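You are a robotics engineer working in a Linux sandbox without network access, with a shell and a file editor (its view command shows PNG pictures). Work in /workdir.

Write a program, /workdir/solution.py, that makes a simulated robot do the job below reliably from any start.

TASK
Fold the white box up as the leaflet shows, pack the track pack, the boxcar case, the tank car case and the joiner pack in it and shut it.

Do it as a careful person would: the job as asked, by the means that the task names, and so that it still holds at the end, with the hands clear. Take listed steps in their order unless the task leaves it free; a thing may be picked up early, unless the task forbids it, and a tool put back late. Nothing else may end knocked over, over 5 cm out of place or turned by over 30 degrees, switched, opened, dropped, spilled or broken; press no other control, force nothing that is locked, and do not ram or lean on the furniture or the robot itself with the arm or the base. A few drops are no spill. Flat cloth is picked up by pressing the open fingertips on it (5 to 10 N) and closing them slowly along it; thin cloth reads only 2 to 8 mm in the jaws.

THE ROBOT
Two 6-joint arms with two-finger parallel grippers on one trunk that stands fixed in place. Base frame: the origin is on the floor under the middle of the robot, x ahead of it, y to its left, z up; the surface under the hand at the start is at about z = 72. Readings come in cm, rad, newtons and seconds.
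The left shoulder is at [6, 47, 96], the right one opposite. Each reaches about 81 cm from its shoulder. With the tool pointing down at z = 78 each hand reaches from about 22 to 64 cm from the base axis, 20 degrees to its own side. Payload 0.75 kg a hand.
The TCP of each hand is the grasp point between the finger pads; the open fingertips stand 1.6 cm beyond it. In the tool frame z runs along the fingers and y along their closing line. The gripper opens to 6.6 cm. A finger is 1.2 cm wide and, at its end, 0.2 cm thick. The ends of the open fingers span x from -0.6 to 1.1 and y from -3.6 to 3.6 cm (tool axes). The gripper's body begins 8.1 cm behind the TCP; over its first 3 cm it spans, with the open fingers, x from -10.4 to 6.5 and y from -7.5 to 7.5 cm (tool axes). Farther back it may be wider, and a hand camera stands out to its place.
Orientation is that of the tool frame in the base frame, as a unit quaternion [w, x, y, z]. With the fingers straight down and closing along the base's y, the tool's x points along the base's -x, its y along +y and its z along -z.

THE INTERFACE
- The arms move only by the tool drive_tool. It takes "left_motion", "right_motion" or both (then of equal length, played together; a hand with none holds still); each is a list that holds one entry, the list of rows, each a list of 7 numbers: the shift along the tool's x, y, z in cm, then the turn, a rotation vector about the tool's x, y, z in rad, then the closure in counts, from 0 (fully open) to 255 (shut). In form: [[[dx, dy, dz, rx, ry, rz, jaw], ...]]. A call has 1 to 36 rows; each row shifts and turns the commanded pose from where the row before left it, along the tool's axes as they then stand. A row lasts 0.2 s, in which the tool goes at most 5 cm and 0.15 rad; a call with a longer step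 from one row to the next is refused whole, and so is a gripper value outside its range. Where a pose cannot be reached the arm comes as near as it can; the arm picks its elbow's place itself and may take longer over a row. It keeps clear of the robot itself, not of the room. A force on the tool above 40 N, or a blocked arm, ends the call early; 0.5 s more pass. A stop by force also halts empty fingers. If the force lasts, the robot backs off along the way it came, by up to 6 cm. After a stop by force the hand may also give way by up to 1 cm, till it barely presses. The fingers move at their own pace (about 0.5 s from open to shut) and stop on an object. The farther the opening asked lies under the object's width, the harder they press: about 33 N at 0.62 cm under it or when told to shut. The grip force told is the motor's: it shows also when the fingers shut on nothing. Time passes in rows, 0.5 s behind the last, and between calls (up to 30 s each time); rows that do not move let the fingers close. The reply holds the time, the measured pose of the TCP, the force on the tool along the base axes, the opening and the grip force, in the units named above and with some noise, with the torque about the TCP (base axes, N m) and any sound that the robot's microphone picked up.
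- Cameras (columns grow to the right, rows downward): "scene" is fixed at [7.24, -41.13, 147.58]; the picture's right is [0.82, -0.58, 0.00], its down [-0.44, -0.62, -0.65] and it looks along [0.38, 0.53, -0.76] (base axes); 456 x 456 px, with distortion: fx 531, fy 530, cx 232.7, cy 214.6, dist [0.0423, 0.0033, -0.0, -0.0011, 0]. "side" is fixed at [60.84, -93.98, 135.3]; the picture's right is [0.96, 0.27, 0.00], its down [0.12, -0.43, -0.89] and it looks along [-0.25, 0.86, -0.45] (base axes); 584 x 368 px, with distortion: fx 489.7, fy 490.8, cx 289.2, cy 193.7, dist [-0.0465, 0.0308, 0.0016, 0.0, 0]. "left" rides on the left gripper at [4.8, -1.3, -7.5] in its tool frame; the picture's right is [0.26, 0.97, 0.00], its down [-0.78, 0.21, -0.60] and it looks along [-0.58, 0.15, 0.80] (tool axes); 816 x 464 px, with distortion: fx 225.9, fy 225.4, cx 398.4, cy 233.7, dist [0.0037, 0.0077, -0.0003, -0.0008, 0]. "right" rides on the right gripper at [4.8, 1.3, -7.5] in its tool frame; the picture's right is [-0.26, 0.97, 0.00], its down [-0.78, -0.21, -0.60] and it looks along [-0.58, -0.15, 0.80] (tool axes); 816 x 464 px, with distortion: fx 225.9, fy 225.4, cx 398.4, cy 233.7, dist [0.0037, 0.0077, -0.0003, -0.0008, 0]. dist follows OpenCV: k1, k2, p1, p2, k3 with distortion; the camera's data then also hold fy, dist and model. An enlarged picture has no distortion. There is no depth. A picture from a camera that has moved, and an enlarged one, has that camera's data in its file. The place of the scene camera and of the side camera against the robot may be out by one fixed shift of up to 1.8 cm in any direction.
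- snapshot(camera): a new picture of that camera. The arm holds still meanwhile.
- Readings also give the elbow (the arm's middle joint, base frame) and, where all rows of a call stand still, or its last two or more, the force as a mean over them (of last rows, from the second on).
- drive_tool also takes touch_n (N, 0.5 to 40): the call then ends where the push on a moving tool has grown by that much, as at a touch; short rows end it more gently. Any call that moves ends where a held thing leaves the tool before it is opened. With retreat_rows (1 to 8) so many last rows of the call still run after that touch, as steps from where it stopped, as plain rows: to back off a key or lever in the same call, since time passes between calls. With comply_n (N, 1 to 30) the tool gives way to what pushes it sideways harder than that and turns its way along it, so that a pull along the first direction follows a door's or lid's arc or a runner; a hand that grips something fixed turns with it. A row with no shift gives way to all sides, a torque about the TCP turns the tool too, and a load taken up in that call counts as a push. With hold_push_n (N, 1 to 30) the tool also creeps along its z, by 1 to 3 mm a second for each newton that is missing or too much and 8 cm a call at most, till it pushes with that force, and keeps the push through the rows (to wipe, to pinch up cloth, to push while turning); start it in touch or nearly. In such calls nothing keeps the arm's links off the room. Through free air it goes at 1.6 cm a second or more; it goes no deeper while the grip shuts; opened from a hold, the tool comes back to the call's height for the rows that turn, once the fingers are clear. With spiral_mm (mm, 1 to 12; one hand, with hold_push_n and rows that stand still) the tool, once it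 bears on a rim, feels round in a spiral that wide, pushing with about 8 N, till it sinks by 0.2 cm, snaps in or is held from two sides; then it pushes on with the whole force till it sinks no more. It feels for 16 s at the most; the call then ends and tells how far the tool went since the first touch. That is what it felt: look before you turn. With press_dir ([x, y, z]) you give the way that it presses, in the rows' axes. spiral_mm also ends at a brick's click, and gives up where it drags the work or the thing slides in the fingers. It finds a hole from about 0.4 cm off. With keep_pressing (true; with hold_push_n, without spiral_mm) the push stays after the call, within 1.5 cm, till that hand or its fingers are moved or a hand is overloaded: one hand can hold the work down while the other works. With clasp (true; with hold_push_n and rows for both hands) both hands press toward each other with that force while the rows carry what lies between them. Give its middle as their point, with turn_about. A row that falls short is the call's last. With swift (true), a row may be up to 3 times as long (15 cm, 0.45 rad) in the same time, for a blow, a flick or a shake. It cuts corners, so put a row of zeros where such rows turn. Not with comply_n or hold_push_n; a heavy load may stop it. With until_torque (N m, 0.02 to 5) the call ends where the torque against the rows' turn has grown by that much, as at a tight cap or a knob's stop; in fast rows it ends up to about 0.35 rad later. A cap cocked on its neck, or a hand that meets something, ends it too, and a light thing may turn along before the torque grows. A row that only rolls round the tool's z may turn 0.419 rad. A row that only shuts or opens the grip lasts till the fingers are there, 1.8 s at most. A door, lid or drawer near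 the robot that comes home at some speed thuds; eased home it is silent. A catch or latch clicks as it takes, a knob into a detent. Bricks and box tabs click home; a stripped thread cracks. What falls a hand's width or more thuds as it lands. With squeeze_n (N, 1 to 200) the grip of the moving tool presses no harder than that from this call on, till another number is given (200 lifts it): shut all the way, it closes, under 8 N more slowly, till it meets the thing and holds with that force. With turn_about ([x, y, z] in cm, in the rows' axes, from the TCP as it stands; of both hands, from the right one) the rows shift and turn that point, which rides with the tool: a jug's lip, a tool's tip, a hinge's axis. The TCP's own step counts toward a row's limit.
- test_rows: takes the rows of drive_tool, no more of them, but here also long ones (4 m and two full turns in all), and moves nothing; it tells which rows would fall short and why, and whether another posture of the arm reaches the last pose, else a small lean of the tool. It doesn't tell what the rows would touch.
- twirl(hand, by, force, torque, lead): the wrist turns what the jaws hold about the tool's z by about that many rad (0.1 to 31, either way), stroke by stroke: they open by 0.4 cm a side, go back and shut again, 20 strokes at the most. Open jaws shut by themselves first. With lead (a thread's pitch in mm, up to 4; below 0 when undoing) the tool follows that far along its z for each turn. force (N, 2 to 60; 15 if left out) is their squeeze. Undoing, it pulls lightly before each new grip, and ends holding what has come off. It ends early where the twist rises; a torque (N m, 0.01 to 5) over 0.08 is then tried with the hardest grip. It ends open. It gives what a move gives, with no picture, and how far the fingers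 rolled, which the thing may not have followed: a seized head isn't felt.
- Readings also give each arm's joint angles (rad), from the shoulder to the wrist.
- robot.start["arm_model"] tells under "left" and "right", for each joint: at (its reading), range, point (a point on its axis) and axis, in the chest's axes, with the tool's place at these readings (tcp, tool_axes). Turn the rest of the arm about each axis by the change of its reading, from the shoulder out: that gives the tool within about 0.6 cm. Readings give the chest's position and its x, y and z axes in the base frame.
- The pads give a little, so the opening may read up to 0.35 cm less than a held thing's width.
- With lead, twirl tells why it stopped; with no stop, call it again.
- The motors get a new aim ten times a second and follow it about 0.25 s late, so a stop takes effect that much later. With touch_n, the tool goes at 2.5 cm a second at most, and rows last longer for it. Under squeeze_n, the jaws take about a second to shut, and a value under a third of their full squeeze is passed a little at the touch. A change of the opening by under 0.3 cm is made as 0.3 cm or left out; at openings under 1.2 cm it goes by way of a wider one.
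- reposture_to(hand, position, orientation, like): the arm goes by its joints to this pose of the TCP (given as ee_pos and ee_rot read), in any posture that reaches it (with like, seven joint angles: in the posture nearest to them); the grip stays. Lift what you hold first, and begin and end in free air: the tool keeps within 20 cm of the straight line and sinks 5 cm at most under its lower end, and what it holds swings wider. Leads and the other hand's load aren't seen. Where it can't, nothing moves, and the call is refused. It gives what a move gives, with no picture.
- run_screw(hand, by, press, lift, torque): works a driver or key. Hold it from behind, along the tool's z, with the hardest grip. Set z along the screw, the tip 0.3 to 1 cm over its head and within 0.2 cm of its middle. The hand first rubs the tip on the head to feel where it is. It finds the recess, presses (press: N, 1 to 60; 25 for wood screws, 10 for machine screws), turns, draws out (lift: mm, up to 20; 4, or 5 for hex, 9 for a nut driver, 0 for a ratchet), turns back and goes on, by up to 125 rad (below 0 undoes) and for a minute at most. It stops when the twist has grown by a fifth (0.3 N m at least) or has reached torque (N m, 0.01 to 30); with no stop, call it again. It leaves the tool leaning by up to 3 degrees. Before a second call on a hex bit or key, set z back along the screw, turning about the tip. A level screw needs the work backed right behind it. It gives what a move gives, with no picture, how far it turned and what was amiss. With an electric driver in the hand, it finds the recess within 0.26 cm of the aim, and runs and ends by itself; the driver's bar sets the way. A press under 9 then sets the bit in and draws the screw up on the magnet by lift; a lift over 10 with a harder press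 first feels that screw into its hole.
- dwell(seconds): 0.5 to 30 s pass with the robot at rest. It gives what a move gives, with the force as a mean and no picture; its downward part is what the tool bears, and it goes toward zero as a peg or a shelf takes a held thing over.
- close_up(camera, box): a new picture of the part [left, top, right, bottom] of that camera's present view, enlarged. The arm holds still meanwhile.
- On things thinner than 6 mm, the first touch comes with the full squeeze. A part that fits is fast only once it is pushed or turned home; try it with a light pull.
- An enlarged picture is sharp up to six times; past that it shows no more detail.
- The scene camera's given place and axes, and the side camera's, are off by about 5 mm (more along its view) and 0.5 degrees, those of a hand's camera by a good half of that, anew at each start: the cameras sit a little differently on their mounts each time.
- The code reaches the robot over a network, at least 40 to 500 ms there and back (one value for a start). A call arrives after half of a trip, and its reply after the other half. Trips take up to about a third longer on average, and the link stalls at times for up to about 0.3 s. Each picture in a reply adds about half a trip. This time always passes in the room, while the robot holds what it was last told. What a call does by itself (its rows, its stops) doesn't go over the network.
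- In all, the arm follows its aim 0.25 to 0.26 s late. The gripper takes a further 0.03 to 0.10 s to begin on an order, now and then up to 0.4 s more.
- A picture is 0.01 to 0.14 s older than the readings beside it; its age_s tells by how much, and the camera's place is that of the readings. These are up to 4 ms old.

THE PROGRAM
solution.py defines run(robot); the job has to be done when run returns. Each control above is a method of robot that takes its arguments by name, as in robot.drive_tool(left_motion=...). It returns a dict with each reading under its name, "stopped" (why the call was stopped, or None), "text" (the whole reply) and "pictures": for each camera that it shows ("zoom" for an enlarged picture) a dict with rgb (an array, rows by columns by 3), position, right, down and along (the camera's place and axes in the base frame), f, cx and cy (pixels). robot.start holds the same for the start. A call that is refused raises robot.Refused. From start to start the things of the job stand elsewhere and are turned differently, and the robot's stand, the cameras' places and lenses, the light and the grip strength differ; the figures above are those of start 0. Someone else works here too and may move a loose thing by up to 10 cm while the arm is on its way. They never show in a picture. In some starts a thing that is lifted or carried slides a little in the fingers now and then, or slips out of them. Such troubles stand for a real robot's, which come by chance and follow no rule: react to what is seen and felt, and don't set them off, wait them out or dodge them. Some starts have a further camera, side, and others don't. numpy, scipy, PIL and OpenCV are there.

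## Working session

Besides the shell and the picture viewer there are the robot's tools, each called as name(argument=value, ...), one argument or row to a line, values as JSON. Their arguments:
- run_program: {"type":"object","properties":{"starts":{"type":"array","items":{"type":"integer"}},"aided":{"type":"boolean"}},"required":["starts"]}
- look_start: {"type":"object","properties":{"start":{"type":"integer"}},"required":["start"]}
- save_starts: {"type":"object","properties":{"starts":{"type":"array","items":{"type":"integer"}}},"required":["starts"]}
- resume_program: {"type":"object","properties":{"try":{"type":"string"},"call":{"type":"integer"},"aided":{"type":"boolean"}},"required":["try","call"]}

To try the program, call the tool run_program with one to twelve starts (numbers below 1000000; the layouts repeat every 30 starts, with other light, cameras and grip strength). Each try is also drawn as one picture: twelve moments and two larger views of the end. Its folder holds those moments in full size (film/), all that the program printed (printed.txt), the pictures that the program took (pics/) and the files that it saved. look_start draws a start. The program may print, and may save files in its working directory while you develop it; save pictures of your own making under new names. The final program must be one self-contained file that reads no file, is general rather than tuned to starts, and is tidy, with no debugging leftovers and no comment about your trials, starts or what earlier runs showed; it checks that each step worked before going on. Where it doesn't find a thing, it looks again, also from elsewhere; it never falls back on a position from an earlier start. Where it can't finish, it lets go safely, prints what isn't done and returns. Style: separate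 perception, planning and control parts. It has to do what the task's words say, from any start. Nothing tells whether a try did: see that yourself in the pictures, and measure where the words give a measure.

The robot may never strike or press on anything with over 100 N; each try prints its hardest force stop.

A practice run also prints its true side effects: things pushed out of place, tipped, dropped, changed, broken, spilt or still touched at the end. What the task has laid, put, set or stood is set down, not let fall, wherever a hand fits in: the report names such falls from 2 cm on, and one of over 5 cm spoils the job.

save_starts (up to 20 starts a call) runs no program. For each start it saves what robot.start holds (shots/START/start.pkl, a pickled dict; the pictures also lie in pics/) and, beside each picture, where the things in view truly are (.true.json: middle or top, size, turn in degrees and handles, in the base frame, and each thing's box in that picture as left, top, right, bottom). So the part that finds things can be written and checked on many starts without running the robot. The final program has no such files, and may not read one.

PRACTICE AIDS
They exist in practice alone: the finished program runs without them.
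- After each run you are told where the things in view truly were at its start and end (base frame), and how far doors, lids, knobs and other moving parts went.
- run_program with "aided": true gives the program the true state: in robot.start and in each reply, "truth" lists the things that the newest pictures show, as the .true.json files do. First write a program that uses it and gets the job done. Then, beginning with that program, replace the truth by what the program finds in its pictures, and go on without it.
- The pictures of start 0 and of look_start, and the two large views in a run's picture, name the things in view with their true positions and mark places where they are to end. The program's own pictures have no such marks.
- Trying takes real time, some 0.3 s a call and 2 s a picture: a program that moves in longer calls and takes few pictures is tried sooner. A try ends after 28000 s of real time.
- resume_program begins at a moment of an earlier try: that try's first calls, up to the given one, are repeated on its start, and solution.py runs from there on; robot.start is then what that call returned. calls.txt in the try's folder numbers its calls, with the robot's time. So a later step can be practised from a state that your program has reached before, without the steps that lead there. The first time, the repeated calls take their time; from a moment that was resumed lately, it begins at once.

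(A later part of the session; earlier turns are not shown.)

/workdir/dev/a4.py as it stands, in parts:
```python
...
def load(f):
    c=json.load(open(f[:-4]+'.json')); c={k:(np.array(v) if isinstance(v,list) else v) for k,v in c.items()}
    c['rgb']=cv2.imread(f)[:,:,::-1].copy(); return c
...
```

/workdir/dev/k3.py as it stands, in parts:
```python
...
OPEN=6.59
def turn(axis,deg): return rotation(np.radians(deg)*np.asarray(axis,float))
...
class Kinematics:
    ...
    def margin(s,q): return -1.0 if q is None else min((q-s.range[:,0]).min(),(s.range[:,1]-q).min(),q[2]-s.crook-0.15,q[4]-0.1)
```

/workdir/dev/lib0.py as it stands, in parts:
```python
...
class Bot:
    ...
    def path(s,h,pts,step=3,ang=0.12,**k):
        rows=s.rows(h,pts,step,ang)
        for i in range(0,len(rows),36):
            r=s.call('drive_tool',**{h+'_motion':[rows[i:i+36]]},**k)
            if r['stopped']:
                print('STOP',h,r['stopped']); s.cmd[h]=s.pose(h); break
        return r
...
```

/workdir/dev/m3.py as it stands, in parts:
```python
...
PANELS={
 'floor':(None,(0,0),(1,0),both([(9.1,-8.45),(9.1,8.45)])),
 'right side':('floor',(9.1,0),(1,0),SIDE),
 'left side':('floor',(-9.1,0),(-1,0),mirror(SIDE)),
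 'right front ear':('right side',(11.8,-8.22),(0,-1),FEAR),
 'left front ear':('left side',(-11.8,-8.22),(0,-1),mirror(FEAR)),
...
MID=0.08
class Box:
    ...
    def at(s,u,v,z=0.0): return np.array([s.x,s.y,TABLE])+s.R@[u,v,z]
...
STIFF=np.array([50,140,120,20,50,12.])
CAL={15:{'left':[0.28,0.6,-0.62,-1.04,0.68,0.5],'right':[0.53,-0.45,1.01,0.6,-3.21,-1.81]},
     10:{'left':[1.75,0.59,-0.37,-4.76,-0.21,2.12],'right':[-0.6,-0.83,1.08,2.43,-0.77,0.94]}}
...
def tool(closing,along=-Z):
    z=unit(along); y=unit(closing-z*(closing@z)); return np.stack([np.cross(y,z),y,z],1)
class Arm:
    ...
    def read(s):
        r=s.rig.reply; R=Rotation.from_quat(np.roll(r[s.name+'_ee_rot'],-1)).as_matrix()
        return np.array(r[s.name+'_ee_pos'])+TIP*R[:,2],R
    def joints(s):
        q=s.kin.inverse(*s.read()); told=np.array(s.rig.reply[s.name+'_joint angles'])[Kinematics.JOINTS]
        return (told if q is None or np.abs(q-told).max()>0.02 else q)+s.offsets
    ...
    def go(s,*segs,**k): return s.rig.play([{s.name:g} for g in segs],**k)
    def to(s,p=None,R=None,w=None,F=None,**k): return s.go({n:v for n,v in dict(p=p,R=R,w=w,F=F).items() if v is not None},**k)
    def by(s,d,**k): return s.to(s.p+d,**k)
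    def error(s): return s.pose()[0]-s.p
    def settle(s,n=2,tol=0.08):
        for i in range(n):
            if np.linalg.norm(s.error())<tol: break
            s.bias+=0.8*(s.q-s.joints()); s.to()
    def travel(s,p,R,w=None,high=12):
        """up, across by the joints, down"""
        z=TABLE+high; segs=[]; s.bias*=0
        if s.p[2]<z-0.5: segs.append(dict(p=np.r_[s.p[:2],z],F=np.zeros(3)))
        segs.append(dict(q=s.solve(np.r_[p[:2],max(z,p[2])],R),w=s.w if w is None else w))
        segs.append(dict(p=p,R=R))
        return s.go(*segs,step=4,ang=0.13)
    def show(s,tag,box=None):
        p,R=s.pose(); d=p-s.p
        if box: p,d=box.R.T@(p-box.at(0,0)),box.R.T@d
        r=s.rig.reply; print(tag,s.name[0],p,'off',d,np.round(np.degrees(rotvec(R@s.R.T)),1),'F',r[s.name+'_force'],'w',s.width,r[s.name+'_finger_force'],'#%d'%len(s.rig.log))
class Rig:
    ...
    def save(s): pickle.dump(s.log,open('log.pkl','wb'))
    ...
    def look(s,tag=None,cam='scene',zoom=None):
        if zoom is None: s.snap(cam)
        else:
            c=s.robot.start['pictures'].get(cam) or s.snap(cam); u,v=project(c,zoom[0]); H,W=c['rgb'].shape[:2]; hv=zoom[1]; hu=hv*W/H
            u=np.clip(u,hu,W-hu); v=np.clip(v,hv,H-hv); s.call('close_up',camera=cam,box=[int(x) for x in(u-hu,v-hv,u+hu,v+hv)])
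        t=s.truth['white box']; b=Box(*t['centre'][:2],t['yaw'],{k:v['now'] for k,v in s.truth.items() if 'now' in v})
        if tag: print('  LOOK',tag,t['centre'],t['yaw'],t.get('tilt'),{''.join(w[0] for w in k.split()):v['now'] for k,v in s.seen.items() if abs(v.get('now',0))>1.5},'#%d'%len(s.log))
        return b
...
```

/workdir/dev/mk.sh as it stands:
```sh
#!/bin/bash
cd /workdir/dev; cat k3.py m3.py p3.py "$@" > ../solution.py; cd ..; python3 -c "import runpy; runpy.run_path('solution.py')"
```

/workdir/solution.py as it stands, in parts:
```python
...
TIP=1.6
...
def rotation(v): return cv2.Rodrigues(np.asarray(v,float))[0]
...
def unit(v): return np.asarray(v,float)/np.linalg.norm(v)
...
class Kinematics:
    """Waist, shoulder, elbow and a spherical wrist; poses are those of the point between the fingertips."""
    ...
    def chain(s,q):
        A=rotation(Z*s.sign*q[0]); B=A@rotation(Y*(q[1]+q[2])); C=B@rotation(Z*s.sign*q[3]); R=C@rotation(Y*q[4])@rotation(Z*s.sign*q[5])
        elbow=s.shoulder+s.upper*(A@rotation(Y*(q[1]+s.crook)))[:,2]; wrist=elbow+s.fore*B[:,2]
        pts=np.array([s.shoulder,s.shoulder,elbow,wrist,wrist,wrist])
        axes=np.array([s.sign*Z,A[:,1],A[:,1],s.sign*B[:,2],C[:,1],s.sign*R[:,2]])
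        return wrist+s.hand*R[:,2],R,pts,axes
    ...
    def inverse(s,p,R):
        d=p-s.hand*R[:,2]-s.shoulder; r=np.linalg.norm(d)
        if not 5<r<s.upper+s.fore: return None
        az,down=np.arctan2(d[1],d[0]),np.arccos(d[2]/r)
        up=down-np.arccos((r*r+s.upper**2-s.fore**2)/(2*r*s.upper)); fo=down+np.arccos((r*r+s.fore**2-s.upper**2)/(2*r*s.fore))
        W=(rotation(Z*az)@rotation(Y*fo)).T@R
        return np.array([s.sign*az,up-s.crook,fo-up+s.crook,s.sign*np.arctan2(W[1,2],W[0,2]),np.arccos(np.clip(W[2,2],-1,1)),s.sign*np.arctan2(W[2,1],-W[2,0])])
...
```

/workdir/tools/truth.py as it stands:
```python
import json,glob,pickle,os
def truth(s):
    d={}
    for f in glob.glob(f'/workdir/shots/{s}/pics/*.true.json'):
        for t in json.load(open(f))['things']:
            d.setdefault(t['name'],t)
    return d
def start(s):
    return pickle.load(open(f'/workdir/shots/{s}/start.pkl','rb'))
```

```bash
cd /workdir
cat > dev/a11.py <<'E'
import sys,pickle,runpy,numpy as np
G=runpy.run_path('/workdir/solution.py'); globals().update(G)
sys.path.insert(0,'/workdir/tools'); from truth import start
rows=[]
for run in sys.argv[1:]:
    st=start(15); log=pickle.load(open(f'/workdir/runs/{run}/log.pkl','rb'))
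    kin=Kinematics(st['arm_model']['left'],np.array([0,0,96.]))
    def rd(r):
        R=Rotation.from_quat(np.roll(r['left_ee_rot'],-1)).as_matrix(); return np.array(r['left_ee_pos']),R
    p,R=rd(st)
    for i,c in enumerate(log):
        r=c['reply']
        if c['name']!='drive_tool' or 'left_motion' not in c['args']: continue
        for row in c['args']['left_motion'][0]: p=p+R@row[:3]; R=R@rotation(row[3:6])
        if r['stopped']: p,R=rd(r); continue
        pm,Rm=rd(r); q=kin.inverse(pm+TIP*Rm[:,2],Rm); qc=kin.inverse(p+TIP*R[:,2],R)
        _,_,pts,axes=kin.chain(q); tau=np.cross(axes,pm-pts)@r['left_force']/100+axes@r['left_torque']
        up,fore,z=unit(pts[2]-pts[1]),unit(pts[3]-pts[2]),Rm[:,2]
        g=[(np.cross(v,-Z)*axes).sum(1) for v in(up,fore,z)]
        rows.append((q-qc,tau,np.array(g)))
dq=np.array([r[0] for r in rows]); tau=np.array([r[1] for r in rows]); g=np.array([r[2] for r in rows])
print(len(rows))
for j in range(6):
    cols=[[],[0,1,2],[1,2],[2],[2],[]][j]
    A=np.c_[tau[:,j],g[:,cols,j],np.ones(len(dq))]
    x,*_=np.linalg.lstsq(A,dq[:,j],rcond=None); res=dq[:,j]-A@x
    print(j,'kp %.1f'%(1/x[0]),'sag mrad',x[1:]*1e3,'res mrad %.2f'%(res.std()*1e3),'tau range',tau[:,j].min().round(2),tau[:,j].max().round(2))
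E
python3 dev/a11.py 032_start15 031_start15 029_start15
```

```text
304
0 kp 90.7 sag mrad [0.39] res mrad 4.40 tau range -1.73 2.05
1 kp 240.1 sag mrad [ 1.3  10.1  35.28 -4.6 ] res mrad 9.55 tau range -14.45 2.68
2 kp 300.5 sag mrad [-7.5   5.05  2.38] res mrad 6.26 tau range -8.03 3.79
3 kp 42.8 sag mrad [56.63  2.9 ] res mrad 10.59 tau range -1.11 0.86
4 kp 381.4 sag mrad [23.84 -0.09] res mrad 7.57 tau range -2.94 4.15
5 kp 23.6 sag mrad [0.1] res mrad 7.87 tau range -0.35 0.31
```

```bash
cd /workdir && ls -la --time-style=full-iso runs/032_start15 | head -12; python3 tools/rd.py 032_start15 "$(seq -s' ' 24 50)" 2>&1 | head -40; cat tools/rd.py
```

```text
total 2008
drwxr-xr-x  4 agent agent    4096 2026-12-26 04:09:46.013228631 +0000 .
drwxr-xr-x 35 agent agent    4096 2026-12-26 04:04:56.989241610 +0000 ..
-rw-r--r--  1 agent agent    4430 1970-01-01 00:00:00.000000000 +0000 calls.txt
drwxr-xr-x  2 agent agent    4096 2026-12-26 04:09:46.001228631 +0000 film
-rw-r--r--  1 agent agent 1022307 1970-01-01 00:00:00.000000000 +0000 film.png
-rw-r--r--  1 agent agent  984336 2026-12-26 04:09:36.309229066 +0000 log.pkl
drwxr-xr-x  2 agent agent    4096 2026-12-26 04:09:36.295708411 +0000 pics
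-rw-r--r--  1 agent agent    2013 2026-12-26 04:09:36.309229066 +0000 printed.txt
-rw-r--r--  1 agent agent   14532 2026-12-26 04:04:56.998934483 +0000 solution.py
Traceback (most recent call last):
  File "/workdir/tools/rd.py", line 15, in <module>
    if __name__=='__main__': dump(sys.argv[1],eval(sys.argv[2]),*sys.argv[3:4])
                                              ~~~~^^^^^^^^^^^^^
  File "<string>", line 1
    24 25 26 27 28 29 30 31 32 33 34 35 36 37 38 39 40 41 42 43 44 45 46 47 48 49 50
       ^^
SyntaxError: invalid syntax
import sys
exec(open('/workdir/dev/k3.py').read()); exec(open('/workdir/dev/m3.py').read())
sys.path.insert(0,'/workdir/tools')
from truth import start
def dump(run,idx,h='left',lay=15):
    L=pickle.load(open(f'/workdir/runs/{run}/log.pkl','rb')); K=Kinematics(start(15)['arm_model'][h],np.array([0,0,96.])); dq=np.radians(CAL[lay][h]); box=None
    for i,l in enumerate(L,1):
        r=l['reply']
        for t in r.get('truth') or []:
            if t['name']=='white box': box=Box(*t['centre'][:2],t['yaw'])
        if i not in idx or 't' not in r: continue
        R=Rotation.from_quat(np.roll(r[h+'_ee_rot'],-1)).as_matrix(); q=K.inverse(np.array(r[h+'_ee_pos'])+TIP*R[:,2],R); p,R=K.forward(q+dq)
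        z=box.R.T@R[:,2]
        print(i,box.R.T@(p-box.at(0,0)),'lean u %.1f v %.1f'%tuple(np.degrees(-z[:2])),'F',box.R.T@r[h+'_force'],'T',box.R.T@r[h+'_torque'],'w',r[h+'_grip_width'],r[h+'_finger_force'])
if __name__=='__main__': dump(sys.argv[1],eval(sys.argv[2]),*sys.argv[3:4])
```

```bash
cd /workdir && python3 tools/rd.py 032_start15 "list(range(1,13))+list(range(24,37))+list(range(86,99))"
```

```text
2 [11.6  -3.7   2.31] lean u 0.1 v 1.4 F [-8.34 10.77  3.  ] T [ 0.1  -0.    0.05] w 6.6 0.1
3 [11.72 -3.61  1.72] lean u -0.2 v 1.2 F [ 1.41 -1.53  2.4 ] T [0.05 0.1  0.02] w 6.6 0.0
4 [11.32 -3.13  0.99] lean u 0.6 v 0.2 F [-1.72  2.    1.9 ] T [-0.08 -0.01 -0.06] w 6.6 0.0
5 [11.12 -2.76 -0.12] lean u 1.1 v -0.6 F [-1.5   1.14 23.9 ] T [ 0.13  0.8  -0.24] w 6.6 0.1
6 [10.27 -2.81  0.06] lean u -2.6 v -0.6 F [ 1.44 -2.86 22.  ] T [ 0.25  0.81 -0.1 ] w 4.75 2.1
7 [ 9.93 -2.86  0.36] lean u -10.0 v -0.9 F [-1.35 -1.04 23.1 ] T [ 0.26  0.67 -0.11] w 4.14 1.1
9 [10.01 -2.83  0.02] lean u -2.4 v -0.9 F [-15.02  13.52  32.1 ] T [ 0.03  0.54 -0.09] w 4.21 3.2
10 [ 9.97 -2.81  0.11] lean u -3.0 v -0.5 F [-8.93  8.95  9.6 ] T [0.09 0.35 0.  ] w 4.15 1.3
11 [10.91 -2.62  0.22] lean u -3.4 v -0.6 F [ 5.1  -6.81 -3.2 ] T [ 0.05 -0.01  0.05] w 6.55 0.1
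12 [10.82 -2.58  1.94] lean u -3.3 v -0.3 F [  8.04 -10.3   -5.2 ] T [-0.02 -0.08  0.05] w 6.55 0.1
24 [11.86 -2.22  2.11] lean u -1.8 v -0.2 F [  9.8  -10.36  -5.4 ] T [-0.06 -0.13  0.07] w 6.59 0.1
26 [11.62 -3.84  2.21] lean u 2.1 v 1.4 F [-8.93  8.56  2.5 ] T [0.06 0.05 0.12] w 6.59 0.1
27 [11.72 -3.66  1.74] lean u 1.5 v 1.2 F [ 0.54 -1.43  3.5 ] T [0.03 0.11 0.05] w 6.59 0.1
28 [11.39 -3.13  0.99] lean u 2.5 v 0.2 F [ 1.56 -1.93  2.3 ] T [0.03 0.16 0.14] w 6.59 0.0
29 [11.14 -2.7  -0.07] lean u 2.8 v -0.5 F [ 0.18 -0.65 24.4 ] T [ 0.21 -0.5   0.12] w 6.49 0.0
30 [11.1  -2.83  0.03] lean u -1.1 v -0.2 F [ 7.29 -7.07 15.  ] T [ 0.04  0.66 -0.21] w 6.1 8.6
31 [11.04 -2.87  0.46] lean u -9.0 v 0.2 F [ 7.27 -8.6  14.9 ] T [ 0.09  0.6  -0.06] w 6.05 9.5
33 [11.1  -2.85  0.03] lean u -1.3 v -0.4 F [-4.91  6.26 23.6 ] T [ 0.06  0.62 -0.04] w 6.08 10.6
34 [11.56 -2.7   0.05] lean u -1.2 v -0.3 F [-2.76  3.08  3.4 ] T [-0.01  0.14 -0.02] w 5.26 2.6
35 [11.53 -2.55  0.08] lean u -0.8 v -0.8 F [ 3.76 -5.82 -5.3 ] T [-0.07 -0.1  -0.06] w 6.56 0.1
36 [11.53 -2.53  2.06] lean u -1.2 v -0.3 F [  7.9 -10.7  -5.2] T [-0.06 -0.06 -0.01] w 6.56 0.1
86 [11.55 -3.74  2.24] lean u 1.8 v 1.5 F [-8.6   8.96  3.6 ] T [ 0.11 -0.01  0.02] w 6.6 0.2
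87 [11.53 -3.58  1.43] lean u 2.1 v 1.1 F [-2.57  2.94  3.1 ] T [0.13 0.05 0.  ] w 6.6 0.0
88 [11.48 -3.22  1.1 ] lean u 2.1 v 0.3 F [-2.38  1.59  2.6 ] T [-0.1  -0.06 -0.04] w 6.6 0.0
89 [11.22 -2.88 -0.06] lean u 2.6 v -0.4 F [-3.06  1.8  17.5 ] T [ 0.21 -0.33  0.  ] w 6.52 0.1
90 [11.04 -3.02  0.08] lean u -1.5 v -0.4 F [ 5.42 -7.25 11.3 ] T [ 0.03  0.58 -0.12] w 6.0 8.0
91 [10.98 -3.07  0.49] lean u -9.2 v 0.0 F [ 5.04 -7.69 11.4 ] T [ 0.01  0.57 -0.04] w 5.96 8.6
93 [11.04 -3.03  0.05] lean u -1.4 v -0.5 F [-6.25  8.31 20.1 ] T [-0.01  0.55 -0.01] w 5.99 9.8
94 [11.49 -2.9   0.07] lean u -1.4 v -0.3 F [-7.53  8.08  5.4 ] T [-0.03  0.05  0.01] w 5.18 1.6
95 [11.95 -2.77  0.1 ] lean u -1.1 v -0.7 F [ 2.88 -4.81 -3.9 ] T [-0.11 -0.07  0.  ] w 6.58 0.2
96 [11.9  -2.7   1.97] lean u -1.4 v -0.3 F [  8.96 -10.53  -4.5 ] T [-0.05 -0.08 -0.03] w 6.58 0.2
98 [11.6  -3.82  1.98] lean u 2.8 v 1.3 F [-8.28  9.72  3.9 ] T [ 0.11 -0.02  0.08] w 6.58 0.0
```

```bash
cd /workdir && python3 - <<'E'
import re
s=open('dev/m3.py').read()
s=s.replace("""        segs.append(dict(p=p,R=R))
        return s.go(*segs,step=4,ang=0.13)""","""        segs+=[dict(p=p,R=R),{},{},{}]
        return s.go(*segs,step=4,ang=0.13)""")
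s=s.replace("s.bias+=0.8*(s.q-s.joints()); s.to()","s.bias+=0.8*(s.q-s.joints()); s.go({},{})")
s=s.replace("    def error(s):","""    def room(s,poses): return min(s.kin.margin(None if (q:=s.kin.inverse(p,R)) is None else q-s.offsets) for p,R in poses)
    def error(s):""")
open('dev/m3.py','w').write(s)
E
cat > dev/p3.py <<'E'
def cosd(a): return np.cos(np.radians(a))
def sind(a): return np.sin(np.radians(a))
def slide(rig,box,x,y,arm=None,at=(0,0),closing=X):
    a=arm or rig.left; goal=Box(x,y,box.yaw)
    a.travel(box.at(*at,1.5),tool(box.R@closing),OPEN); a.settle()
    a.to(box.at(*at,0.1),F=-5*Z,step=0.7); a.to(goal.at(*at,0.1),step=1.2,ang=0.05); a.settle(1,0.3)
    a.by(2*Z,F=0*Z)
class Crease:
    """A crease lying on the table: n points out over its flap, and turns about e raise the flap."""
    def __init__(s,box,name,length,along=0,flip=1):
        _,pivot,out,_=PANELS[name]; s.name,s.L,s.flip=name,length,flip
        s.n=box.R@[*out,0]; s.e=np.cross(s.n,Z); s.C=box.at(*pivot)+along*s.e
    def ray(s,angle): return turn(s.e,angle)@s.n
    def R(s,roll): return turn(s.e,roll)@tool(s.flip*s.n)
    def pin(s,out,roll,w,z=0.0):
        """the inner fingertip stands `out` beyond the crease"""
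        return dict(p=s.C+out*s.n+z*Z+s.ray(roll)*w/2,R=s.R(roll))
    def pinch(s,r,angle,roll=None,off=0.0):
        return dict(p=s.C+MID*Z+r*s.ray(angle)+off*s.ray(angle-90 if roll is None else roll),R=s.R(angle-90 if roll is None else roll))
def angle_of(rig,name):
    t=rig.look().angles; return round(t[name]+(t['wall top'] if name=='inner wall' else 0),1)
def steps(a,b,d): return np.linspace(a,b,max(1,int(np.ceil(abs(b-a)/d)))+1)[1:]
def catch(rig,a,c,N=8):
    p=c.C+c.n*(c.L+0.25-OPEN/2)
    a.travel(p+1.0*Z,c.R(-3.5),OPEN,high=7); a.settle()
    a.to(p,F=-N*Z,step=0.5); segs=[]
    for i,roll in enumerate(np.linspace(-3.5,0.5,7)[1:]): segs+=[dict(w=OPEN-0.33*(i+1),R=c.R(roll)),{},{}]
    a.go(*segs,squeeze_n=10); w=a.width
    print('catch',c.name,w,rig.reply[a.name+'_finger_force'])
    return w
def rock(rig,a,c,out,top,back=2,look=True):
    w=a.width; a.w=min(a.w,w-0.8)
    a.go(*[c.pin(out,t,w) for t in steps(2,top,3)]); w2=a.width
    t=angle_of(rig,c.name) if look else None
    a.go(*[c.pin(out,t,w2) for t in steps(top,back,6)])
    print('  rock',top,'w',w,w2,a.width,'angle',t,'#%d'%len(rig.log))
def pry(rig,a,c,plan=((15,22),(20,35),(25,45),(30,45)),N=9):
    w=catch(rig,a,c); out=c.L+0.25-OPEN/2-w/2
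    rock(rig,a,c,out,12)
    a.to(F=0*Z); a.go(dict(**c.pin(out,2,w+0.6,0.6),w=w+0.6))
    box=rig.look(); rest=angle_of(rig,c.name); print('  rest',rest)
    c.C=Crease(box,c.name,c.L,(c.C-box.at(*PANELS[c.name][1]))@c.e).C
    out=-0.25; w=c.L+1.0
    a.go(dict(**c.pin(out,2,w,0.8),w=w)); a.settle(); a.go(dict(**c.pin(out,2,w),F=-N*Z),step=0.5)
    for sq,top in plan:
        span=c.L*cosd(rest)+0.2
        a.go(dict(**c.pin(out,2,span),w=span),dict(w=span-0.9),{},{},squeeze_n=sq)
        rock(rig,a,c,out,top)
        w=a.width+0.6; a.go(dict(**c.pin(out,2,w),w=w),{})
        rest=angle_of(rig,c.name); print('  rest',rest)
        if rest>38: break
    return rest
def stand(rig,a,c):
    w=a.w
    a.go(dict(**c.pin(-0.25,0,w,0.4),F=0*Z))
    a.go(*[dict(**c.pin(-0.15,0,x,0.4),w=x) for x in steps(w,0,0.4)],{},squeeze_n=30); print('  stand w',a.width,angle_of(rig,c.name))
def overbend(rig,a,c,r=3.2,tilt=50,w=1.0):
    a.go(dict(w=0.9),dict(**c.pinch(r,90))); a.settle(); a.go(dict(w=0),{},squeeze_n=200); a.show('pinched')
    a.go(*[dict(**c.pinch(r,t),F=8*c.ray(t+90)*(t-90)/tilt) for t in steps(90,90+tilt,4)]); a.show('tilted'); print(angle_of(rig,c.name))
    top=180-np.degrees(np.arcsin(min(1,(w*sind(tilt))/r)))
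    a.go(dict(**c.pinch(r,90+tilt,tilt,-w/2),w=w),*[dict(**c.pinch(r,t,tilt,-w/2),F=-10*Z) for t in steps(90+tilt,top,4)],{},{}); a.show('pressed to %.0f'%top); print(angle_of(rig,c.name))
    a.settle(1); a.show('settled'); print(angle_of(rig,c.name))
    a.go(*[dict(**c.pinch(r,t,min(tilt,t-90),-w/4),F=0*Z) for t in steps(top,90,8)],dict(w=2.5),dict(p=c.C+8*Z)); print('  rest',angle_of(rig,c.name))
E
cat > dev/e21.py <<'E'
def run(robot):
    rig=Rig(robot,CAL[15]); a=rig.left
    try:
        c=Crease(rig.look('start'),'right side',5.25,-3)
        pry(rig,a,c); stand(rig,a,c); overbend(rig,a,c)
        rig.look('end')
    except Trouble as e: print(e)
    finally: rig.save()
E
dev/mk.sh e21.py && python3 tools/mock.py 15 | tail -32
```

```text
  LOOK start [36.1, 13.2, 72.1] 12.0 0 {} #1
catch right side 4.61 0.0
  rock 12 w 4.61 3.81 3.81 angle 0.0 #9
  rest 0.0
  rock 22 w 4.55 3.75 3.75 angle 0.0 #21
  rest 0.0
  rock 35 w 4.55 3.75 3.75 angle 0.0 #27
  rest 0.0
  rock 45 w 4.55 3.75 3.75 angle 0.0 #33
  rest 0.0
  rock 45 w 4.55 3.75 3.75 angle 0.0 #39
  rest 0.0
  stand w 0.0 0.0
pinched l [44.38 18.02 75.32] off [ 0.   -0.    0.04] [-0. -0.  0.] F [-0.4, -0.2, -0.2] w 0.0 0.0 #48
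tilted l [39.11 17.99 71.14] off [-2.87  0.48 -3.  ] [ 2.3  3.7 -1.3] F [-0.4, -0.2, -0.2] w 0.0 0.0 #49
0.0
pressed to 166 l [39.41 18.86 69.41] off [-1.61  1.54 -3.05] [2.2 3.4 0.8] F [-0.4, -0.2, -0.2] w 1.0 0.0 #51
0.0
settled l [40.71 17.61 71.84] off [-0.31  0.29 -0.63] [0.4 0.7 0.1] F [-0.4, -0.2, -0.2] w 1.0 0.0 #53
0.0
  rest 0.0
  LOOK end [36.1, 13.2, 72.1] 12.0 0 {} #57
mock time 66.49999999999999
```

```bash
cd /workdir && sed -i 's/^STIFF=.*/STIFF=np.array([80,270,240,30,80,20.])/; s|np.linalg.norm(g.get(.F.,s.F)-s.F)/6)|np.linalg.norm(g.get("F",s.F)-s.F)/10)|' dev/m3.py && sed -i 's/F=-5\*Z,step=0.7/F=-9*Z,step=0.7/; s/def catch(rig,a,c,N=8)/def catch(rig,a,c,N=15)/; s/(30,45)),N=9)/(30,45)),N=18)/; s/F=8\*c.ray(t+90)\*(t-90)\/tilt/F=-5*Z*(t-90)\/tilt/; s/F=-10\*Z) for t in steps(90+tilt/F=-15*Z) for t in steps(90+tilt/' dev/p3.py && dev/mk.sh e21.py && python3 tools/mock.py 15 | tail -3
```

```text
  rest 0.0
  LOOK end [36.1, 13.2, 72.1] 12.0 0 {} #57
mock time 66.29999999999998
```

run_program(
  starts=[15],
  aided=true,
)

```text
start 15: the program ran to its end; ended at 73 s after 56 calls; force stops 0; side effects: none; picture: runs/033_start15/film.png
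truly, at the start (base frame, cm): white box middle [36.1, 13.2, 72.1], turned 12.0 degrees; track pack middle [42.5, -18.4, 73.5], turned -91.0 degrees; white box inside top [36.1, 13.4, 72.2], turned 12.0 degrees; boxcar case middle [28.5, -17.6, 73.6], turned -90.0 degrees; tank car case middle [35.5, -18.0, 73.6], turned -97.0 degrees; joiner pack middle [49.4, -18.8, 73.6], turned -99.0 degrees; packing board middle [39.0, -18.2, 72.3], turned -93.0 degrees; white box front wall middle [38.4, 2.4, 72.1], turned to -0.0 degrees (shut 90.0, open 0.0); white box left side middle [24.6, 10.9, 72.1], turned to -0.0 degrees (shut 90.0, open 0.0); white box wall top middle [38.9, -0.4, 72.1], turned to -0.0 degrees (shut 90.0, open 0.0); white box left front ear middle [26.9, 0.0, 72.1], turned to -0.0 degrees (shut 90.0, open 0.0); white box back wall middle [33.8, 24.1, 72.1], turned to -0.0 degrees (shut 90.0, open 0.0); white box right side middle [47.6, 15.6, 72.1], turned to -0.0 degrees (shut 90.0, open 0.0); white box inner wall middle [39.5, -3.1, 72.1], turned to 0.0 degrees (shut 90.0, open 0.0); white box left back ear middle [22.4, 21.6, 72.1], turned to 0.0 degrees (shut 90.0, open 0.0); white box right front ear middle [49.8, 4.7, 72.1], turned to -0.0 degrees (shut 90.0, open 0.0)
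truly, at the end (base frame, cm): white box middle [37.0, 11.8, 72.1], turned 9.0 degrees; track pack middle [42.5, -18.4, 73.5], turned -91.0 degrees; white box inside top [36.9, 12.0, 72.2], turned 9.0 degrees; boxcar case middle [28.5, -17.6, 73.6], turned -90.0 degrees; tank car case middle [35.5, -18.0, 73.6], turned -97.0 degrees; joiner pack middle [49.4, -18.8, 73.6], turned -99.0 degrees; white box right side middle [48.5, 13.6, 72.2], turned to 1.1 degrees (shut 90.0, open 0.0); white box right back ear middle [46.8, 24.5, 72.2], turned to 0.5 degrees (shut 90.0, open 0.0); white box back wall middle [35.3, 22.8, 72.1], turned to -0.2 degrees (shut 90.0, open 0.0); white box right front ear middle [50.2, 2.6, 72.2], turned to 0.6 degrees (shut 90.0, open 0.0); white box front wall middle [38.6, 0.9, 72.1], turned to 0.5 degrees (shut 90.0, open 0.0); white box right lid wing middle [44.3, 35.4, 72.1], turned to 0.3 degrees (shut 90.0, open 0.0); white box lid middle [33.7, 33.4, 72.1], turned to 0.1 degrees (shut 90.0, open 0.0); white box left side middle [25.4, 10.1, 72.1], turned to -0.1 degrees (shut 90.0, open 0.0); white box wall top middle [39.1, -1.9, 72.1], turned to 0.7 degrees (shut 90.0, open 0.0); white box left back ear middle [23.8, 21.0, 72.1], turned to 0.0 degrees (shut 90.0, open 0.0)
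truly, parts that move: white box front wall turns from 90 (shut) to 0 (open) degrees: -0 at the start, -0 to 0.5 on the way, 0.5 at the end; white box left side turns from 90 (shut) to 0 (open) degrees: -0 at the start, -0.1 to 0.2 on the way, -0.1 at the end; white box wall top turns from 90 (shut) to 0 (open) degrees: -0 at the start, -0.1 to 0.7 on the way, 0.7 at the end; white box left front ear turns from 90 (shut) to 0 (open) degrees: -0 at the start, -0 to -0 on the way, -0 at the end; white box back wall turns from 90 (shut) to 0 (open) degrees: -0 at the start, -0.2 to 0.2 on the way, -0.2 at the end; white box right side turns from 90 (shut) to 0 (open) degrees: -0 at the start, -0 to 2.3 on the way, 1.1 at the end; white box inner wall turns from 90 (shut) to 0 (open) degrees: 0 at the start, 0 to 0 on the way, -0 at the end; white box left back ear turns from 90 (shut) to 0 (open) degrees: 0 at the start, 0 to 0.1 on the way, 0 at the end
  LOOK start [36.1, 13.2, 72.1] 12.0 0 {} #1
catch right side 5.47 10.0
  rock 12 w 5.47 4.61 4.62 angle 0.1 #9
  rest 0.1
  rock 22 w 4.52 3.7 3.76 angle 0.3 #20
  rest 0.3
  rock 35 w 4.66 3.72 3.82 angle 0.4 #26
  rest 0.4
  rock 45 w 4.58 3.6 3.77 angle 0.4 #32
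  rest 0.4
  rock 45 w 4.57 3.59 3.76 angle 0.4 #38
  rest 0.4
  stand w 0.0 0.4
pinched l [44.08 17.8  75.47] off [ 0.23 -0.12  0.19] [-0.2 -0.4 -0.1] F [6.3, -4.2, -4.4] w 0.0 24.9 #47
tilted l [41.13 17.77 73.64] off [-0.33  0.37 -0.5 ] [ 0.4  1.7 -0.2] F [1.9, -1.4, 3.7] w 0.0 24.8 #48
0.4
pressed to 166 l [40.49 18.09 72.41] off [-0.02  0.89 -0.05] [0.4 0.8 0.8] F [-5.2, 9.2, 22.0] w 0.77 0.1 #50
0.4
settled l [40.56 17.94 72.44] off [ 0.05  0.74 -0.03] [0.4 0.2 1. ] F [-6.1, 9.2, 23.4] w 0.77 0.0 #52
0.4
  rest 1.1
  LOOK end [37.0, 11.8, 72.1] 9.0 0 {} #56
```

```bash
cd /workdir && python3 tools/rd.py 033_start15 "list(range(1,30))"
```

```text
2 [11.54  2.36  2.02] lean u 2.8 v 1.1 F [ 0.72 -0.46  3.3 ] T [0.14 0.02 0.06] w 6.6 0.0
3 [11.2   3.    1.05] lean u 3.8 v 0.1 F [-4.13  2.72  3.1 ] T [-0.09 -0.07  0.13] w 6.6 0.0
4 [11.15  3.07  0.91] lean u 3.8 v 0.0 F [-6.13  4.37  1.7 ] T [-0.07 -0.08  0.14] w 6.6 0.1
5 [11.09  3.19 -0.02] lean u 4.2 v -0.4 F [-10.09   9.3   21.7 ] T [-0.03 -0.68  0.24] w 6.5 0.1
6 [11.46  3.17  0.  ] lean u -0.6 v 0.1 F [ 6.61 -4.47  9.6 ] T [ 0.15  0.5  -0.17] w 5.47 10.0
7 [11.29  3.11  0.5 ] lean u -11.3 v 0.0 F [ 2.62 -3.52 10.1 ] T [0.11 0.26 0.06] w 4.61 0.0
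9 [11.42  3.14  0.08] lean u -2.0 v 0.0 F [-4.15  4.05 14.7 ] T [ 0.09  0.27 -0.05] w 4.62 0.1
10 [11.36  3.1   0.06] lean u -1.9 v -0.2 F [-5.16  6.    5.8 ] T [ 0.15  0.27 -0.06] w 4.66 0.7
11 [12.28  2.94  0.56] lean u -2.0 v 0.3 F [-5.81  5.84  2.  ] T [-0.07 -0.08  0.06] w 6.06 0.1
14 [12.2   3.13  0.74] lean u -1.8 v -0.1 F [ 8.53 -7.03 -5.7 ] T [-0.08 -0.05 -0.07] w 6.36 0.0
15 [11.97  3.1   0.87] lean u -1.9 v 0.1 F [ 7.56 -7.74 -4.7 ] T [ 0.06  0.1  -0.06] w 6.36 0.1
16 [11.79  3.33  0.04] lean u -1.6 v -0.4 F [-2.71  4.56 20.3 ] T [ 0.25  0.74 -0.27] w 6.35 0.0
17 [10.85  3.33  0.02] lean u -1.5 v -0.3 F [ 4.3  -2.86 13.3 ] T [ 0.18  0.5  -0.07] w 4.52 1.1
18 [10.24  3.26  0.75] lean u -20.8 v 0.6 F [ 6.78 -7.06  7.4 ] T [0.14 0.16 0.06] w 3.7 0.0
20 [10.43  3.3   0.03] lean u -2.1 v -0.2 F [-3.17  5.78 18.7 ] T [ 0.12  0.28 -0.16] w 3.76 0.0
21 [10.73  3.26  0.01] lean u -1.6 v -0.4 F [-5.35  6.56 17.9 ] T [-0.01  0.26 -0.04] w 4.36 0.3
23 [10.87  3.31  0.  ] lean u -1.0 v -0.5 F [-6.07  5.58 20.1 ] T [-0.01  0.49 -0.03] w 4.66 1.8
24 [10.06  3.2   1.2 ] lean u -31.9 v 0.3 F [ 3.33 -3.57 12.  ] T [ 0.01  0.12 -0.01] w 3.72 0.1
26 [10.42  3.18  0.02] lean u -2.3 v -0.0 F [-4.26  5.92 18.3 ] T [ 0.08  0.28 -0.11] w 3.82 0.0
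27 [10.73  3.24  0.01] lean u -1.5 v -0.1 F [-2.2   4.56 16.8 ] T [0.14 0.52 0.  ] w 4.43 0.5
29 [10.74  3.22 -0.02] lean u -1.0 v -0.5 F [-6.23  5.31 20.4 ] T [ 0.15  0.48 -0.04] w 4.58 2.3
```

```bash
cd /workdir && cat > dev/e22.py <<'E'
def trial(rig,N,S,err,L0=-3.5,L1=0.5,still=2):
    a=rig.left; box=rig.look(); c=Crease(box,'right side',5.25,-3); R=lambda t:c.R(t+err)
    p=c.C+c.n*(c.L+0.25-OPEN/2)
    a.travel(p+1.0*Z,R(L0),OPEN,high=3); a.settle()
    a.to(p,F=-N*Z,step=0.5); segs=[]
    for i,roll in enumerate(np.linspace(L0,L1,7)[1:]): segs+=[dict(w=OPEN-0.33*(i+1),R=R(roll))]+[{}]*still
    a.go(*segs,squeeze_n=S); w=a.width; r=rig.reply; info=(r['left_finger_force'],r['left_force'][2],round(-r['left_torque']@c.e,2))
    out=c.L+0.25-OPEN/2-w/2; a.w=min(a.w,w-0.5)
    a.go(*[dict(c.pin(out,t,w),R=R(t)) for t in steps(L1,8,1.5)]); w2=a.width; t=angle_of(rig,c.name)
    a.go(dict(c.pin(out,0,w),F=0*Z)); a.by(0.8*Z,w=4.0)
    a.go(dict(p=c.C+2.7*c.n+0.8*Z,R=c.R(-3)),dict(p=c.C+2.7*c.n,F=-6*Z),{},dict(p=c.C+2.7*c.n+1.5*Z,F=0*Z))
    print('N',N,'S',S,'err',err,'before',box.angles[c.name],'w',w,w2,'info',info,'angle',t,'x %.1f'%box.x,'#%d'%len(rig.log))
def run(robot):
    rig=Rig(robot,CAL[15]); a=rig.left
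    try:
        for N,S in((26,6),(26,10),(20,4),(20,6)):
            for err in(-0.7,0,0.7): trial(rig,N,S,err)
    except Trouble as e: print(e)
    finally: rig.save()
E
dev/mk.sh e22.py && python3 tools/mock.py 15 | tail -3
```

```text
Traceback (most recent call last):
  File "/workdir/tools/mock.py", line 35, in <module>
    m=Mock(int(sys.argv[1]),eval(sys.argv[2]) if len(sys.argv)>2 else None); runpy.run_path('/workdir/solution.py')['run'](m); print('mock time',m.r['t'])
                                                                             ~~~~~~~~~~~~~~~~~~~~~~~~~~~~~~~~~~~~~~~~~~~~~^^^
  File "/workdir/solution.py", line 275, in run
    for err in(-0.7,0,0.7): trial(rig,N,S,err)
                            ~~~~~^^^^^^^^^^^^^
  File "/workdir/solution.py", line 265, in trial
    a.go(*segs,squeeze_n=S); w=a.width; r=rig.reply; info=(r['left_finger_force'],r['left_force'][2],round(-r['left_torque']@c.e,2))
                                                                                                           ^^^^^^^^^^^^^^^^^
TypeError: bad operand type for unary -: 'list'
```

run_program(
  starts=[15],
  aided=true,
)

```text
start 15: the program crashed; ended at 14 s after 6 calls; force stops 0; side effects: swap box is still touched; swap box right side is still touched; picture: runs/034_start15/film.png
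truly, at the start (base frame, cm): white box middle [36.1, 13.2, 72.1], turned 12.0 degrees; track pack middle [42.5, -18.4, 73.5], turned -91.0 degrees; white box inside top [36.1, 13.4, 72.2], turned 12.0 degrees; boxcar case middle [28.5, -17.6, 73.6], turned -90.0 degrees; tank car case middle [35.5, -18.0, 73.6], turned -97.0 degrees; joiner pack middle [49.4, -18.8, 73.6], turned -99.0 degrees; packing board middle [39.0, -18.2, 72.3], turned -93.0 degrees; white box front wall middle [38.4, 2.4, 72.1], turned to -0.0 degrees (shut 90.0, open 0.0); white box left side middle [24.6, 10.9, 72.1], turned to -0.0 degrees (shut 90.0, open 0.0); white box wall top middle [38.9, -0.4, 72.1], turned to -0.0 degrees (shut 90.0, open 0.0); white box left front ear middle [26.9, 0.0, 72.1], turned to -0.0 degrees (shut 90.0, open 0.0); white box back wall middle [33.8, 24.1, 72.1], turned to -0.0 degrees (shut 90.0, open 0.0); white box right side middle [47.6, 15.6, 72.1], turned to -0.0 degrees (shut 90.0, open 0.0); white box inner wall middle [39.5, -3.1, 72.1], turned to 0.0 degrees (shut 90.0, open 0.0); white box left back ear middle [22.4, 21.6, 72.1], turned to 0.0 degrees (shut 90.0, open 0.0); white box right front ear middle [49.8, 4.7, 72.1], turned to -0.0 degrees (shut 90.0, open 0.0)
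truly, at the end (base frame, cm): white box middle [36.1, 13.2, 72.1], turned 12.0 degrees; track pack middle [42.5, -18.4, 73.5], turned -91.0 degrees; white box inside top [36.1, 13.4, 72.2], turned 12.0 degrees; boxcar case middle [28.5, -17.6, 73.6], turned -90.0 degrees; tank car case middle [35.5, -18.0, 73.6], turned -97.0 degrees; joiner pack middle [49.4, -18.8, 73.6], turned -99.0 degrees; white box right side middle [47.6, 15.6, 72.2], turned to 1.9 degrees (shut 90.0, open 0.0); white box right back ear middle [45.3, 26.4, 72.2], turned to 0.1 degrees (shut 90.0, open 0.0); white box back wall middle [33.9, 24.1, 72.1], turned to 0.1 degrees (shut 90.0, open 0.0); white box right front ear middle [49.8, 4.7, 72.2], turned to -0.0 degrees (shut 90.0, open 0.0); white box front wall middle [38.4, 2.4, 72.1], turned to 0.1 degrees (shut 90.0, open 0.0); white box right lid wing middle [42.2, 37.1, 72.1], turned to 0.0 degrees (shut 90.0, open 0.0); white box wall top middle [39.0, -0.4, 72.1], turned to -0.0 degrees (shut 90.0, open 0.0); white box lid middle [31.7, 34.6, 72.1], turned to -0.1 degrees (shut 90.0, open 0.0); white box inner wall middle [39.6, -3.1, 72.1], turned to -0.0 degrees (shut 90.0, open 0.0); white box left side middle [24.7, 10.8, 72.1], turned to -0.0 degrees (shut 90.0, open 0.0)
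truly, parts that move: white box front wall turns from 90 (shut) to 0 (open) degrees: -0 at the start, -0 to 0.1 on the way, 0.1 at the end; white box left side turns from 90 (shut) to 0 (open) degrees: -0 at the start, -0 to -0 on the way, -0 at the end; white box wall top turns from 90 (shut) to 0 (open) degrees: -0 at the start, -0 to -0 on the way, -0 at the end; white box left front ear turns from 90 (shut) to 0 (open) degrees: -0 at the start, -0 to -0 on the way, -0 at the end; white box back wall turns from 90 (shut) to 0 (open) degrees: -0 at the start, -0 to 0.1 on the way, 0.1 at the end; white box right side turns from 90 (shut) to 0 (open) degrees: -0 at the start, -0 to 1.9 on the way, 1.9 at the end; white box inner wall turns from 90 (shut) to 0 (open) degrees: 0 at the start, 0 to 0 on the way, -0 at the end; white box left back ear turns from 90 (shut) to 0 (open) degrees: 0 at the start, 0 to 0 on the way, 0 at the end
Traceback (most recent call last):
  File "solution.py", line 275, in run
    for err in(-0.7,0,0.7): trial(rig,N,S,err)
                            ~~~~~^^^^^^^^^^^^^
  File "solution.py", line 265, in trial
    a.go(*segs,squeeze_n=S); w=a.width; r=rig.reply; info=(r['left_finger_force'],r['left_force'][2],round(-r['left_torque']@c.e,2))
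                                                                                                           ^^^^^^^^^^^^^^^^^
TypeError: bad operand type for unary -: 'list'
```

```bash
cd /workdir && sed -i "s/round(-r\['left_torque'\]@c.e,2)/round(-c.e@r['left_torque'],2)/" dev/e22.py && dev/mk.sh e22.py && python3 tools/mock.py 15 | tail -3
```

```text
N 20 S 6 err 0 before -0.0 w 4.61 4.11 info (0.0, -0.2, np.float64(-0.01)) angle 0.0 x 36.1 #121
N 20 S 6 err 0.7 before -0.0 w 4.61 4.11 info (0.0, -0.2, np.float64(-0.01)) angle 0.0 x 36.1 #132
mock time 161.8000000000001
```

run_program(
  starts=[15],
  aided=true,
)

```text
start 15: the program ran to its end; ended at 181 s after 132 calls; force stops 0; side effects: none; picture: runs/035_start15/film.png
truly, at the start (base frame, cm): white box middle [36.1, 13.2, 72.1], turned 12.0 degrees; track pack middle [42.5, -18.4, 73.5], turned -91.0 degrees; white box inside top [36.1, 13.4, 72.2], turned 12.0 degrees; boxcar case middle [28.5, -17.6, 73.6], turned -90.0 degrees; tank car case middle [35.5, -18.0, 73.6], turned -97.0 degrees; joiner pack middle [49.4, -18.8, 73.6], turned -99.0 degrees; packing board middle [39.0, -18.2, 72.3], turned -93.0 degrees; white box front wall middle [38.4, 2.4, 72.1], turned to -0.0 degrees (shut 90.0, open 0.0); white box left side middle [24.6, 10.9, 72.1], turned to -0.0 degrees (shut 90.0, open 0.0); white box wall top middle [38.9, -0.4, 72.1], turned to -0.0 degrees (shut 90.0, open 0.0); white box left front ear middle [26.9, 0.0, 72.1], turned to -0.0 degrees (shut 90.0, open 0.0); white box back wall middle [33.8, 24.1, 72.1], turned to -0.0 degrees (shut 90.0, open 0.0); white box right side middle [47.6, 15.6, 72.1], turned to -0.0 degrees (shut 90.0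, open 0.0); white box inner wall middle [39.5, -3.1, 72.1], turned to 0.0 degrees (shut 90.0, open 0.0); white box left back ear middle [22.4, 21.6, 72.1], turned to 0.0 degrees (shut 90.0, open 0.0); white box right front ear middle [49.8, 4.7, 72.1], turned to -0.0 degrees (shut 90.0, open 0.0)
truly, at the end (base frame, cm): white box middle [32.1, 11.8, 72.1], turned 11.0 degrees; track pack middle [42.5, -18.4, 73.5], turned -91.0 degrees; white box inside top [32.1, 11.9, 72.2], turned 11.0 degrees; boxcar case middle [28.5, -17.6, 73.6], turned -90.0 degrees; tank car case middle [35.5, -18.0, 73.6], turned -97.0 degrees; joiner pack middle [49.4, -18.8, 73.6], turned -99.0 degrees; white box right side middle [43.6, 14.1, 72.1], turned to -0.0 degrees (shut 90.0, open 0.0); white box right back ear middle [41.5, 24.8, 72.1], turned to 0.3 degrees (shut 90.0, open 0.0); white box right front ear middle [45.7, 3.1, 72.1], turned to 0.2 degrees (shut 90.0, open 0.0); white box back wall middle [30.0, 22.7, 72.1], turned to -0.0 degrees (shut 90.0, open 0.0); white box front wall middle [34.2, 0.9, 72.1], turned to 0.1 degrees (shut 90.0, open 0.0); white box right lid wing middle [38.5, 35.6, 72.1], turned to 0.0 degrees (shut 90.0, open 0.0); white box wall top middle [34.8, -1.8, 72.1], turned to -0.0 degrees (shut 90.0, open 0.0); white box lid middle [27.9, 33.2, 72.1], turned to 0.0 degrees (shut 90.0, open 0.0); white box inner wall middle [35.3, -4.6, 72.1], turned to -0.0 degrees (shut 90.0, open 0.0); white box left side middle [20.6, 9.6, 72.1], turned to 0.2 degrees (shut 90.0, open 0.0)
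truly, parts that move: white box front wall turns from 90 (shut) to 0 (open) degrees: -0 at the start, -0 to 0.2 on the way, 0.1 at the end; white box left side turns from 90 (shut) to 0 (open) degrees: -0 at the start, -0 to 0.2 on the way, 0.2 at the end; white box wall top turns from 90 (shut) to 0 (open) degrees: -0 at the start, -0 to -0 on the way, -0 at the end; white box left front ear turns from 90 (shut) to 0 (open) degrees: -0 at the start, -0 to -0 on the way, -0 at the end; white box back wall turns from 90 (shut) to 0 (open) degrees: -0 at the start, -0 to 0.2 on the way, -0 at the end; white box right side turns from 90 (shut) to 0 (open) degrees: -0 at the start, -0.1 to 12.1 on the way, -0 at the end; white box inner wall turns from 90 (shut) to 0 (open) degrees: 0 at the start, 0 to 0 on the way, -0 at the end; white box left back ear turns from 90 (shut) to 0 (open) degrees: 0 at the start, 0 to 0 on the way, 0 at the end
N 26 S 6 err -0.7 before -0.0 w 5.54 5.52 info (6.6, 17.5, np.float64(0.6)) angle 9.6 x 36.1 #11
N 26 S 6 err 0 before 0.5 w 5.81 5.78 info (6.8, 16.8, np.float64(0.63)) angle 10.8 x 35.0 #22
N 26 S 6 err 0.7 before -0.1 w 5.86 5.83 info (6.4, 17.2, np.float64(0.69)) angle 11.3 x 34.9 #33
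N 26 S 10 err -0.7 before -0.0 w 5.51 5.5 info (8.2, 15.9, np.float64(0.53)) angle 9.2 x 34.9 #44
N 26 S 10 err 0 before 0.4 w 5.77 5.74 info (9.3, 16.5, np.float64(0.62)) angle 10.9 x 33.9 #55
N 26 S 10 err 0.7 before -0.1 w 6.34 6.29 info (7.9, 17.3, np.float64(0.71)) angle 12.1 x 33.9 #66
N 20 S 4 err -0.7 before -0.0 w 5.34 5.32 info (3.0, 11.4, np.float64(0.44)) angle 9.3 x 33.9 #77
N 20 S 4 err 0 before 0.6 w 5.65 5.63 info (4.0, 12.7, np.float64(0.53)) angle 11.2 x 32.8 #88
N 20 S 4 err 0.7 before -0.0 w 5.69 5.68 info (4.1, 13.0, np.float64(0.56)) angle 11.1 x 32.6 #99
N 20 S 6 err -0.7 before -0.0 w 5.57 5.54 info (6.8, 14.4, np.float64(0.53)) angle 9.6 x 32.7 #110
N 20 S 6 err 0 before 1.2 w 5.63 5.62 info (6.7, 11.4, np.float64(0.54)) angle 11.8 x 31.9 #121
N 20 S 6 err 0.7 before -0.0 w 5.64 5.62 info (6.6, 10.4, np.float64(0.46)) angle 11.2 x 32.0 #132
```

```bash
cd /workdir
python3 - <<'E'
s=open('dev/p3.py').read()
s=s.replace("def catch(rig,a,c,N=15)","def catch(rig,a,c,N=26)").replace("a.go(*segs,squeeze_n=10)","a.go(*segs,squeeze_n=7)").replace("(30,45)),N=18)","(30,45)),N=26)")
s=s.replace("rock(rig,a,c,out,12)","rock(rig,a,c,out,14)").replace("steps(2,top,3)","steps(0.5,top,2.5)")
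open('dev/p3.py','w').write(s)
E
dev/mk.sh e21.py && python3 tools/mock.py 15 | tail -3
```

```text
  rest 0.0
  LOOK end [36.1, 13.2, 72.1] 12.0 0 {} #57
mock time 70.1
```

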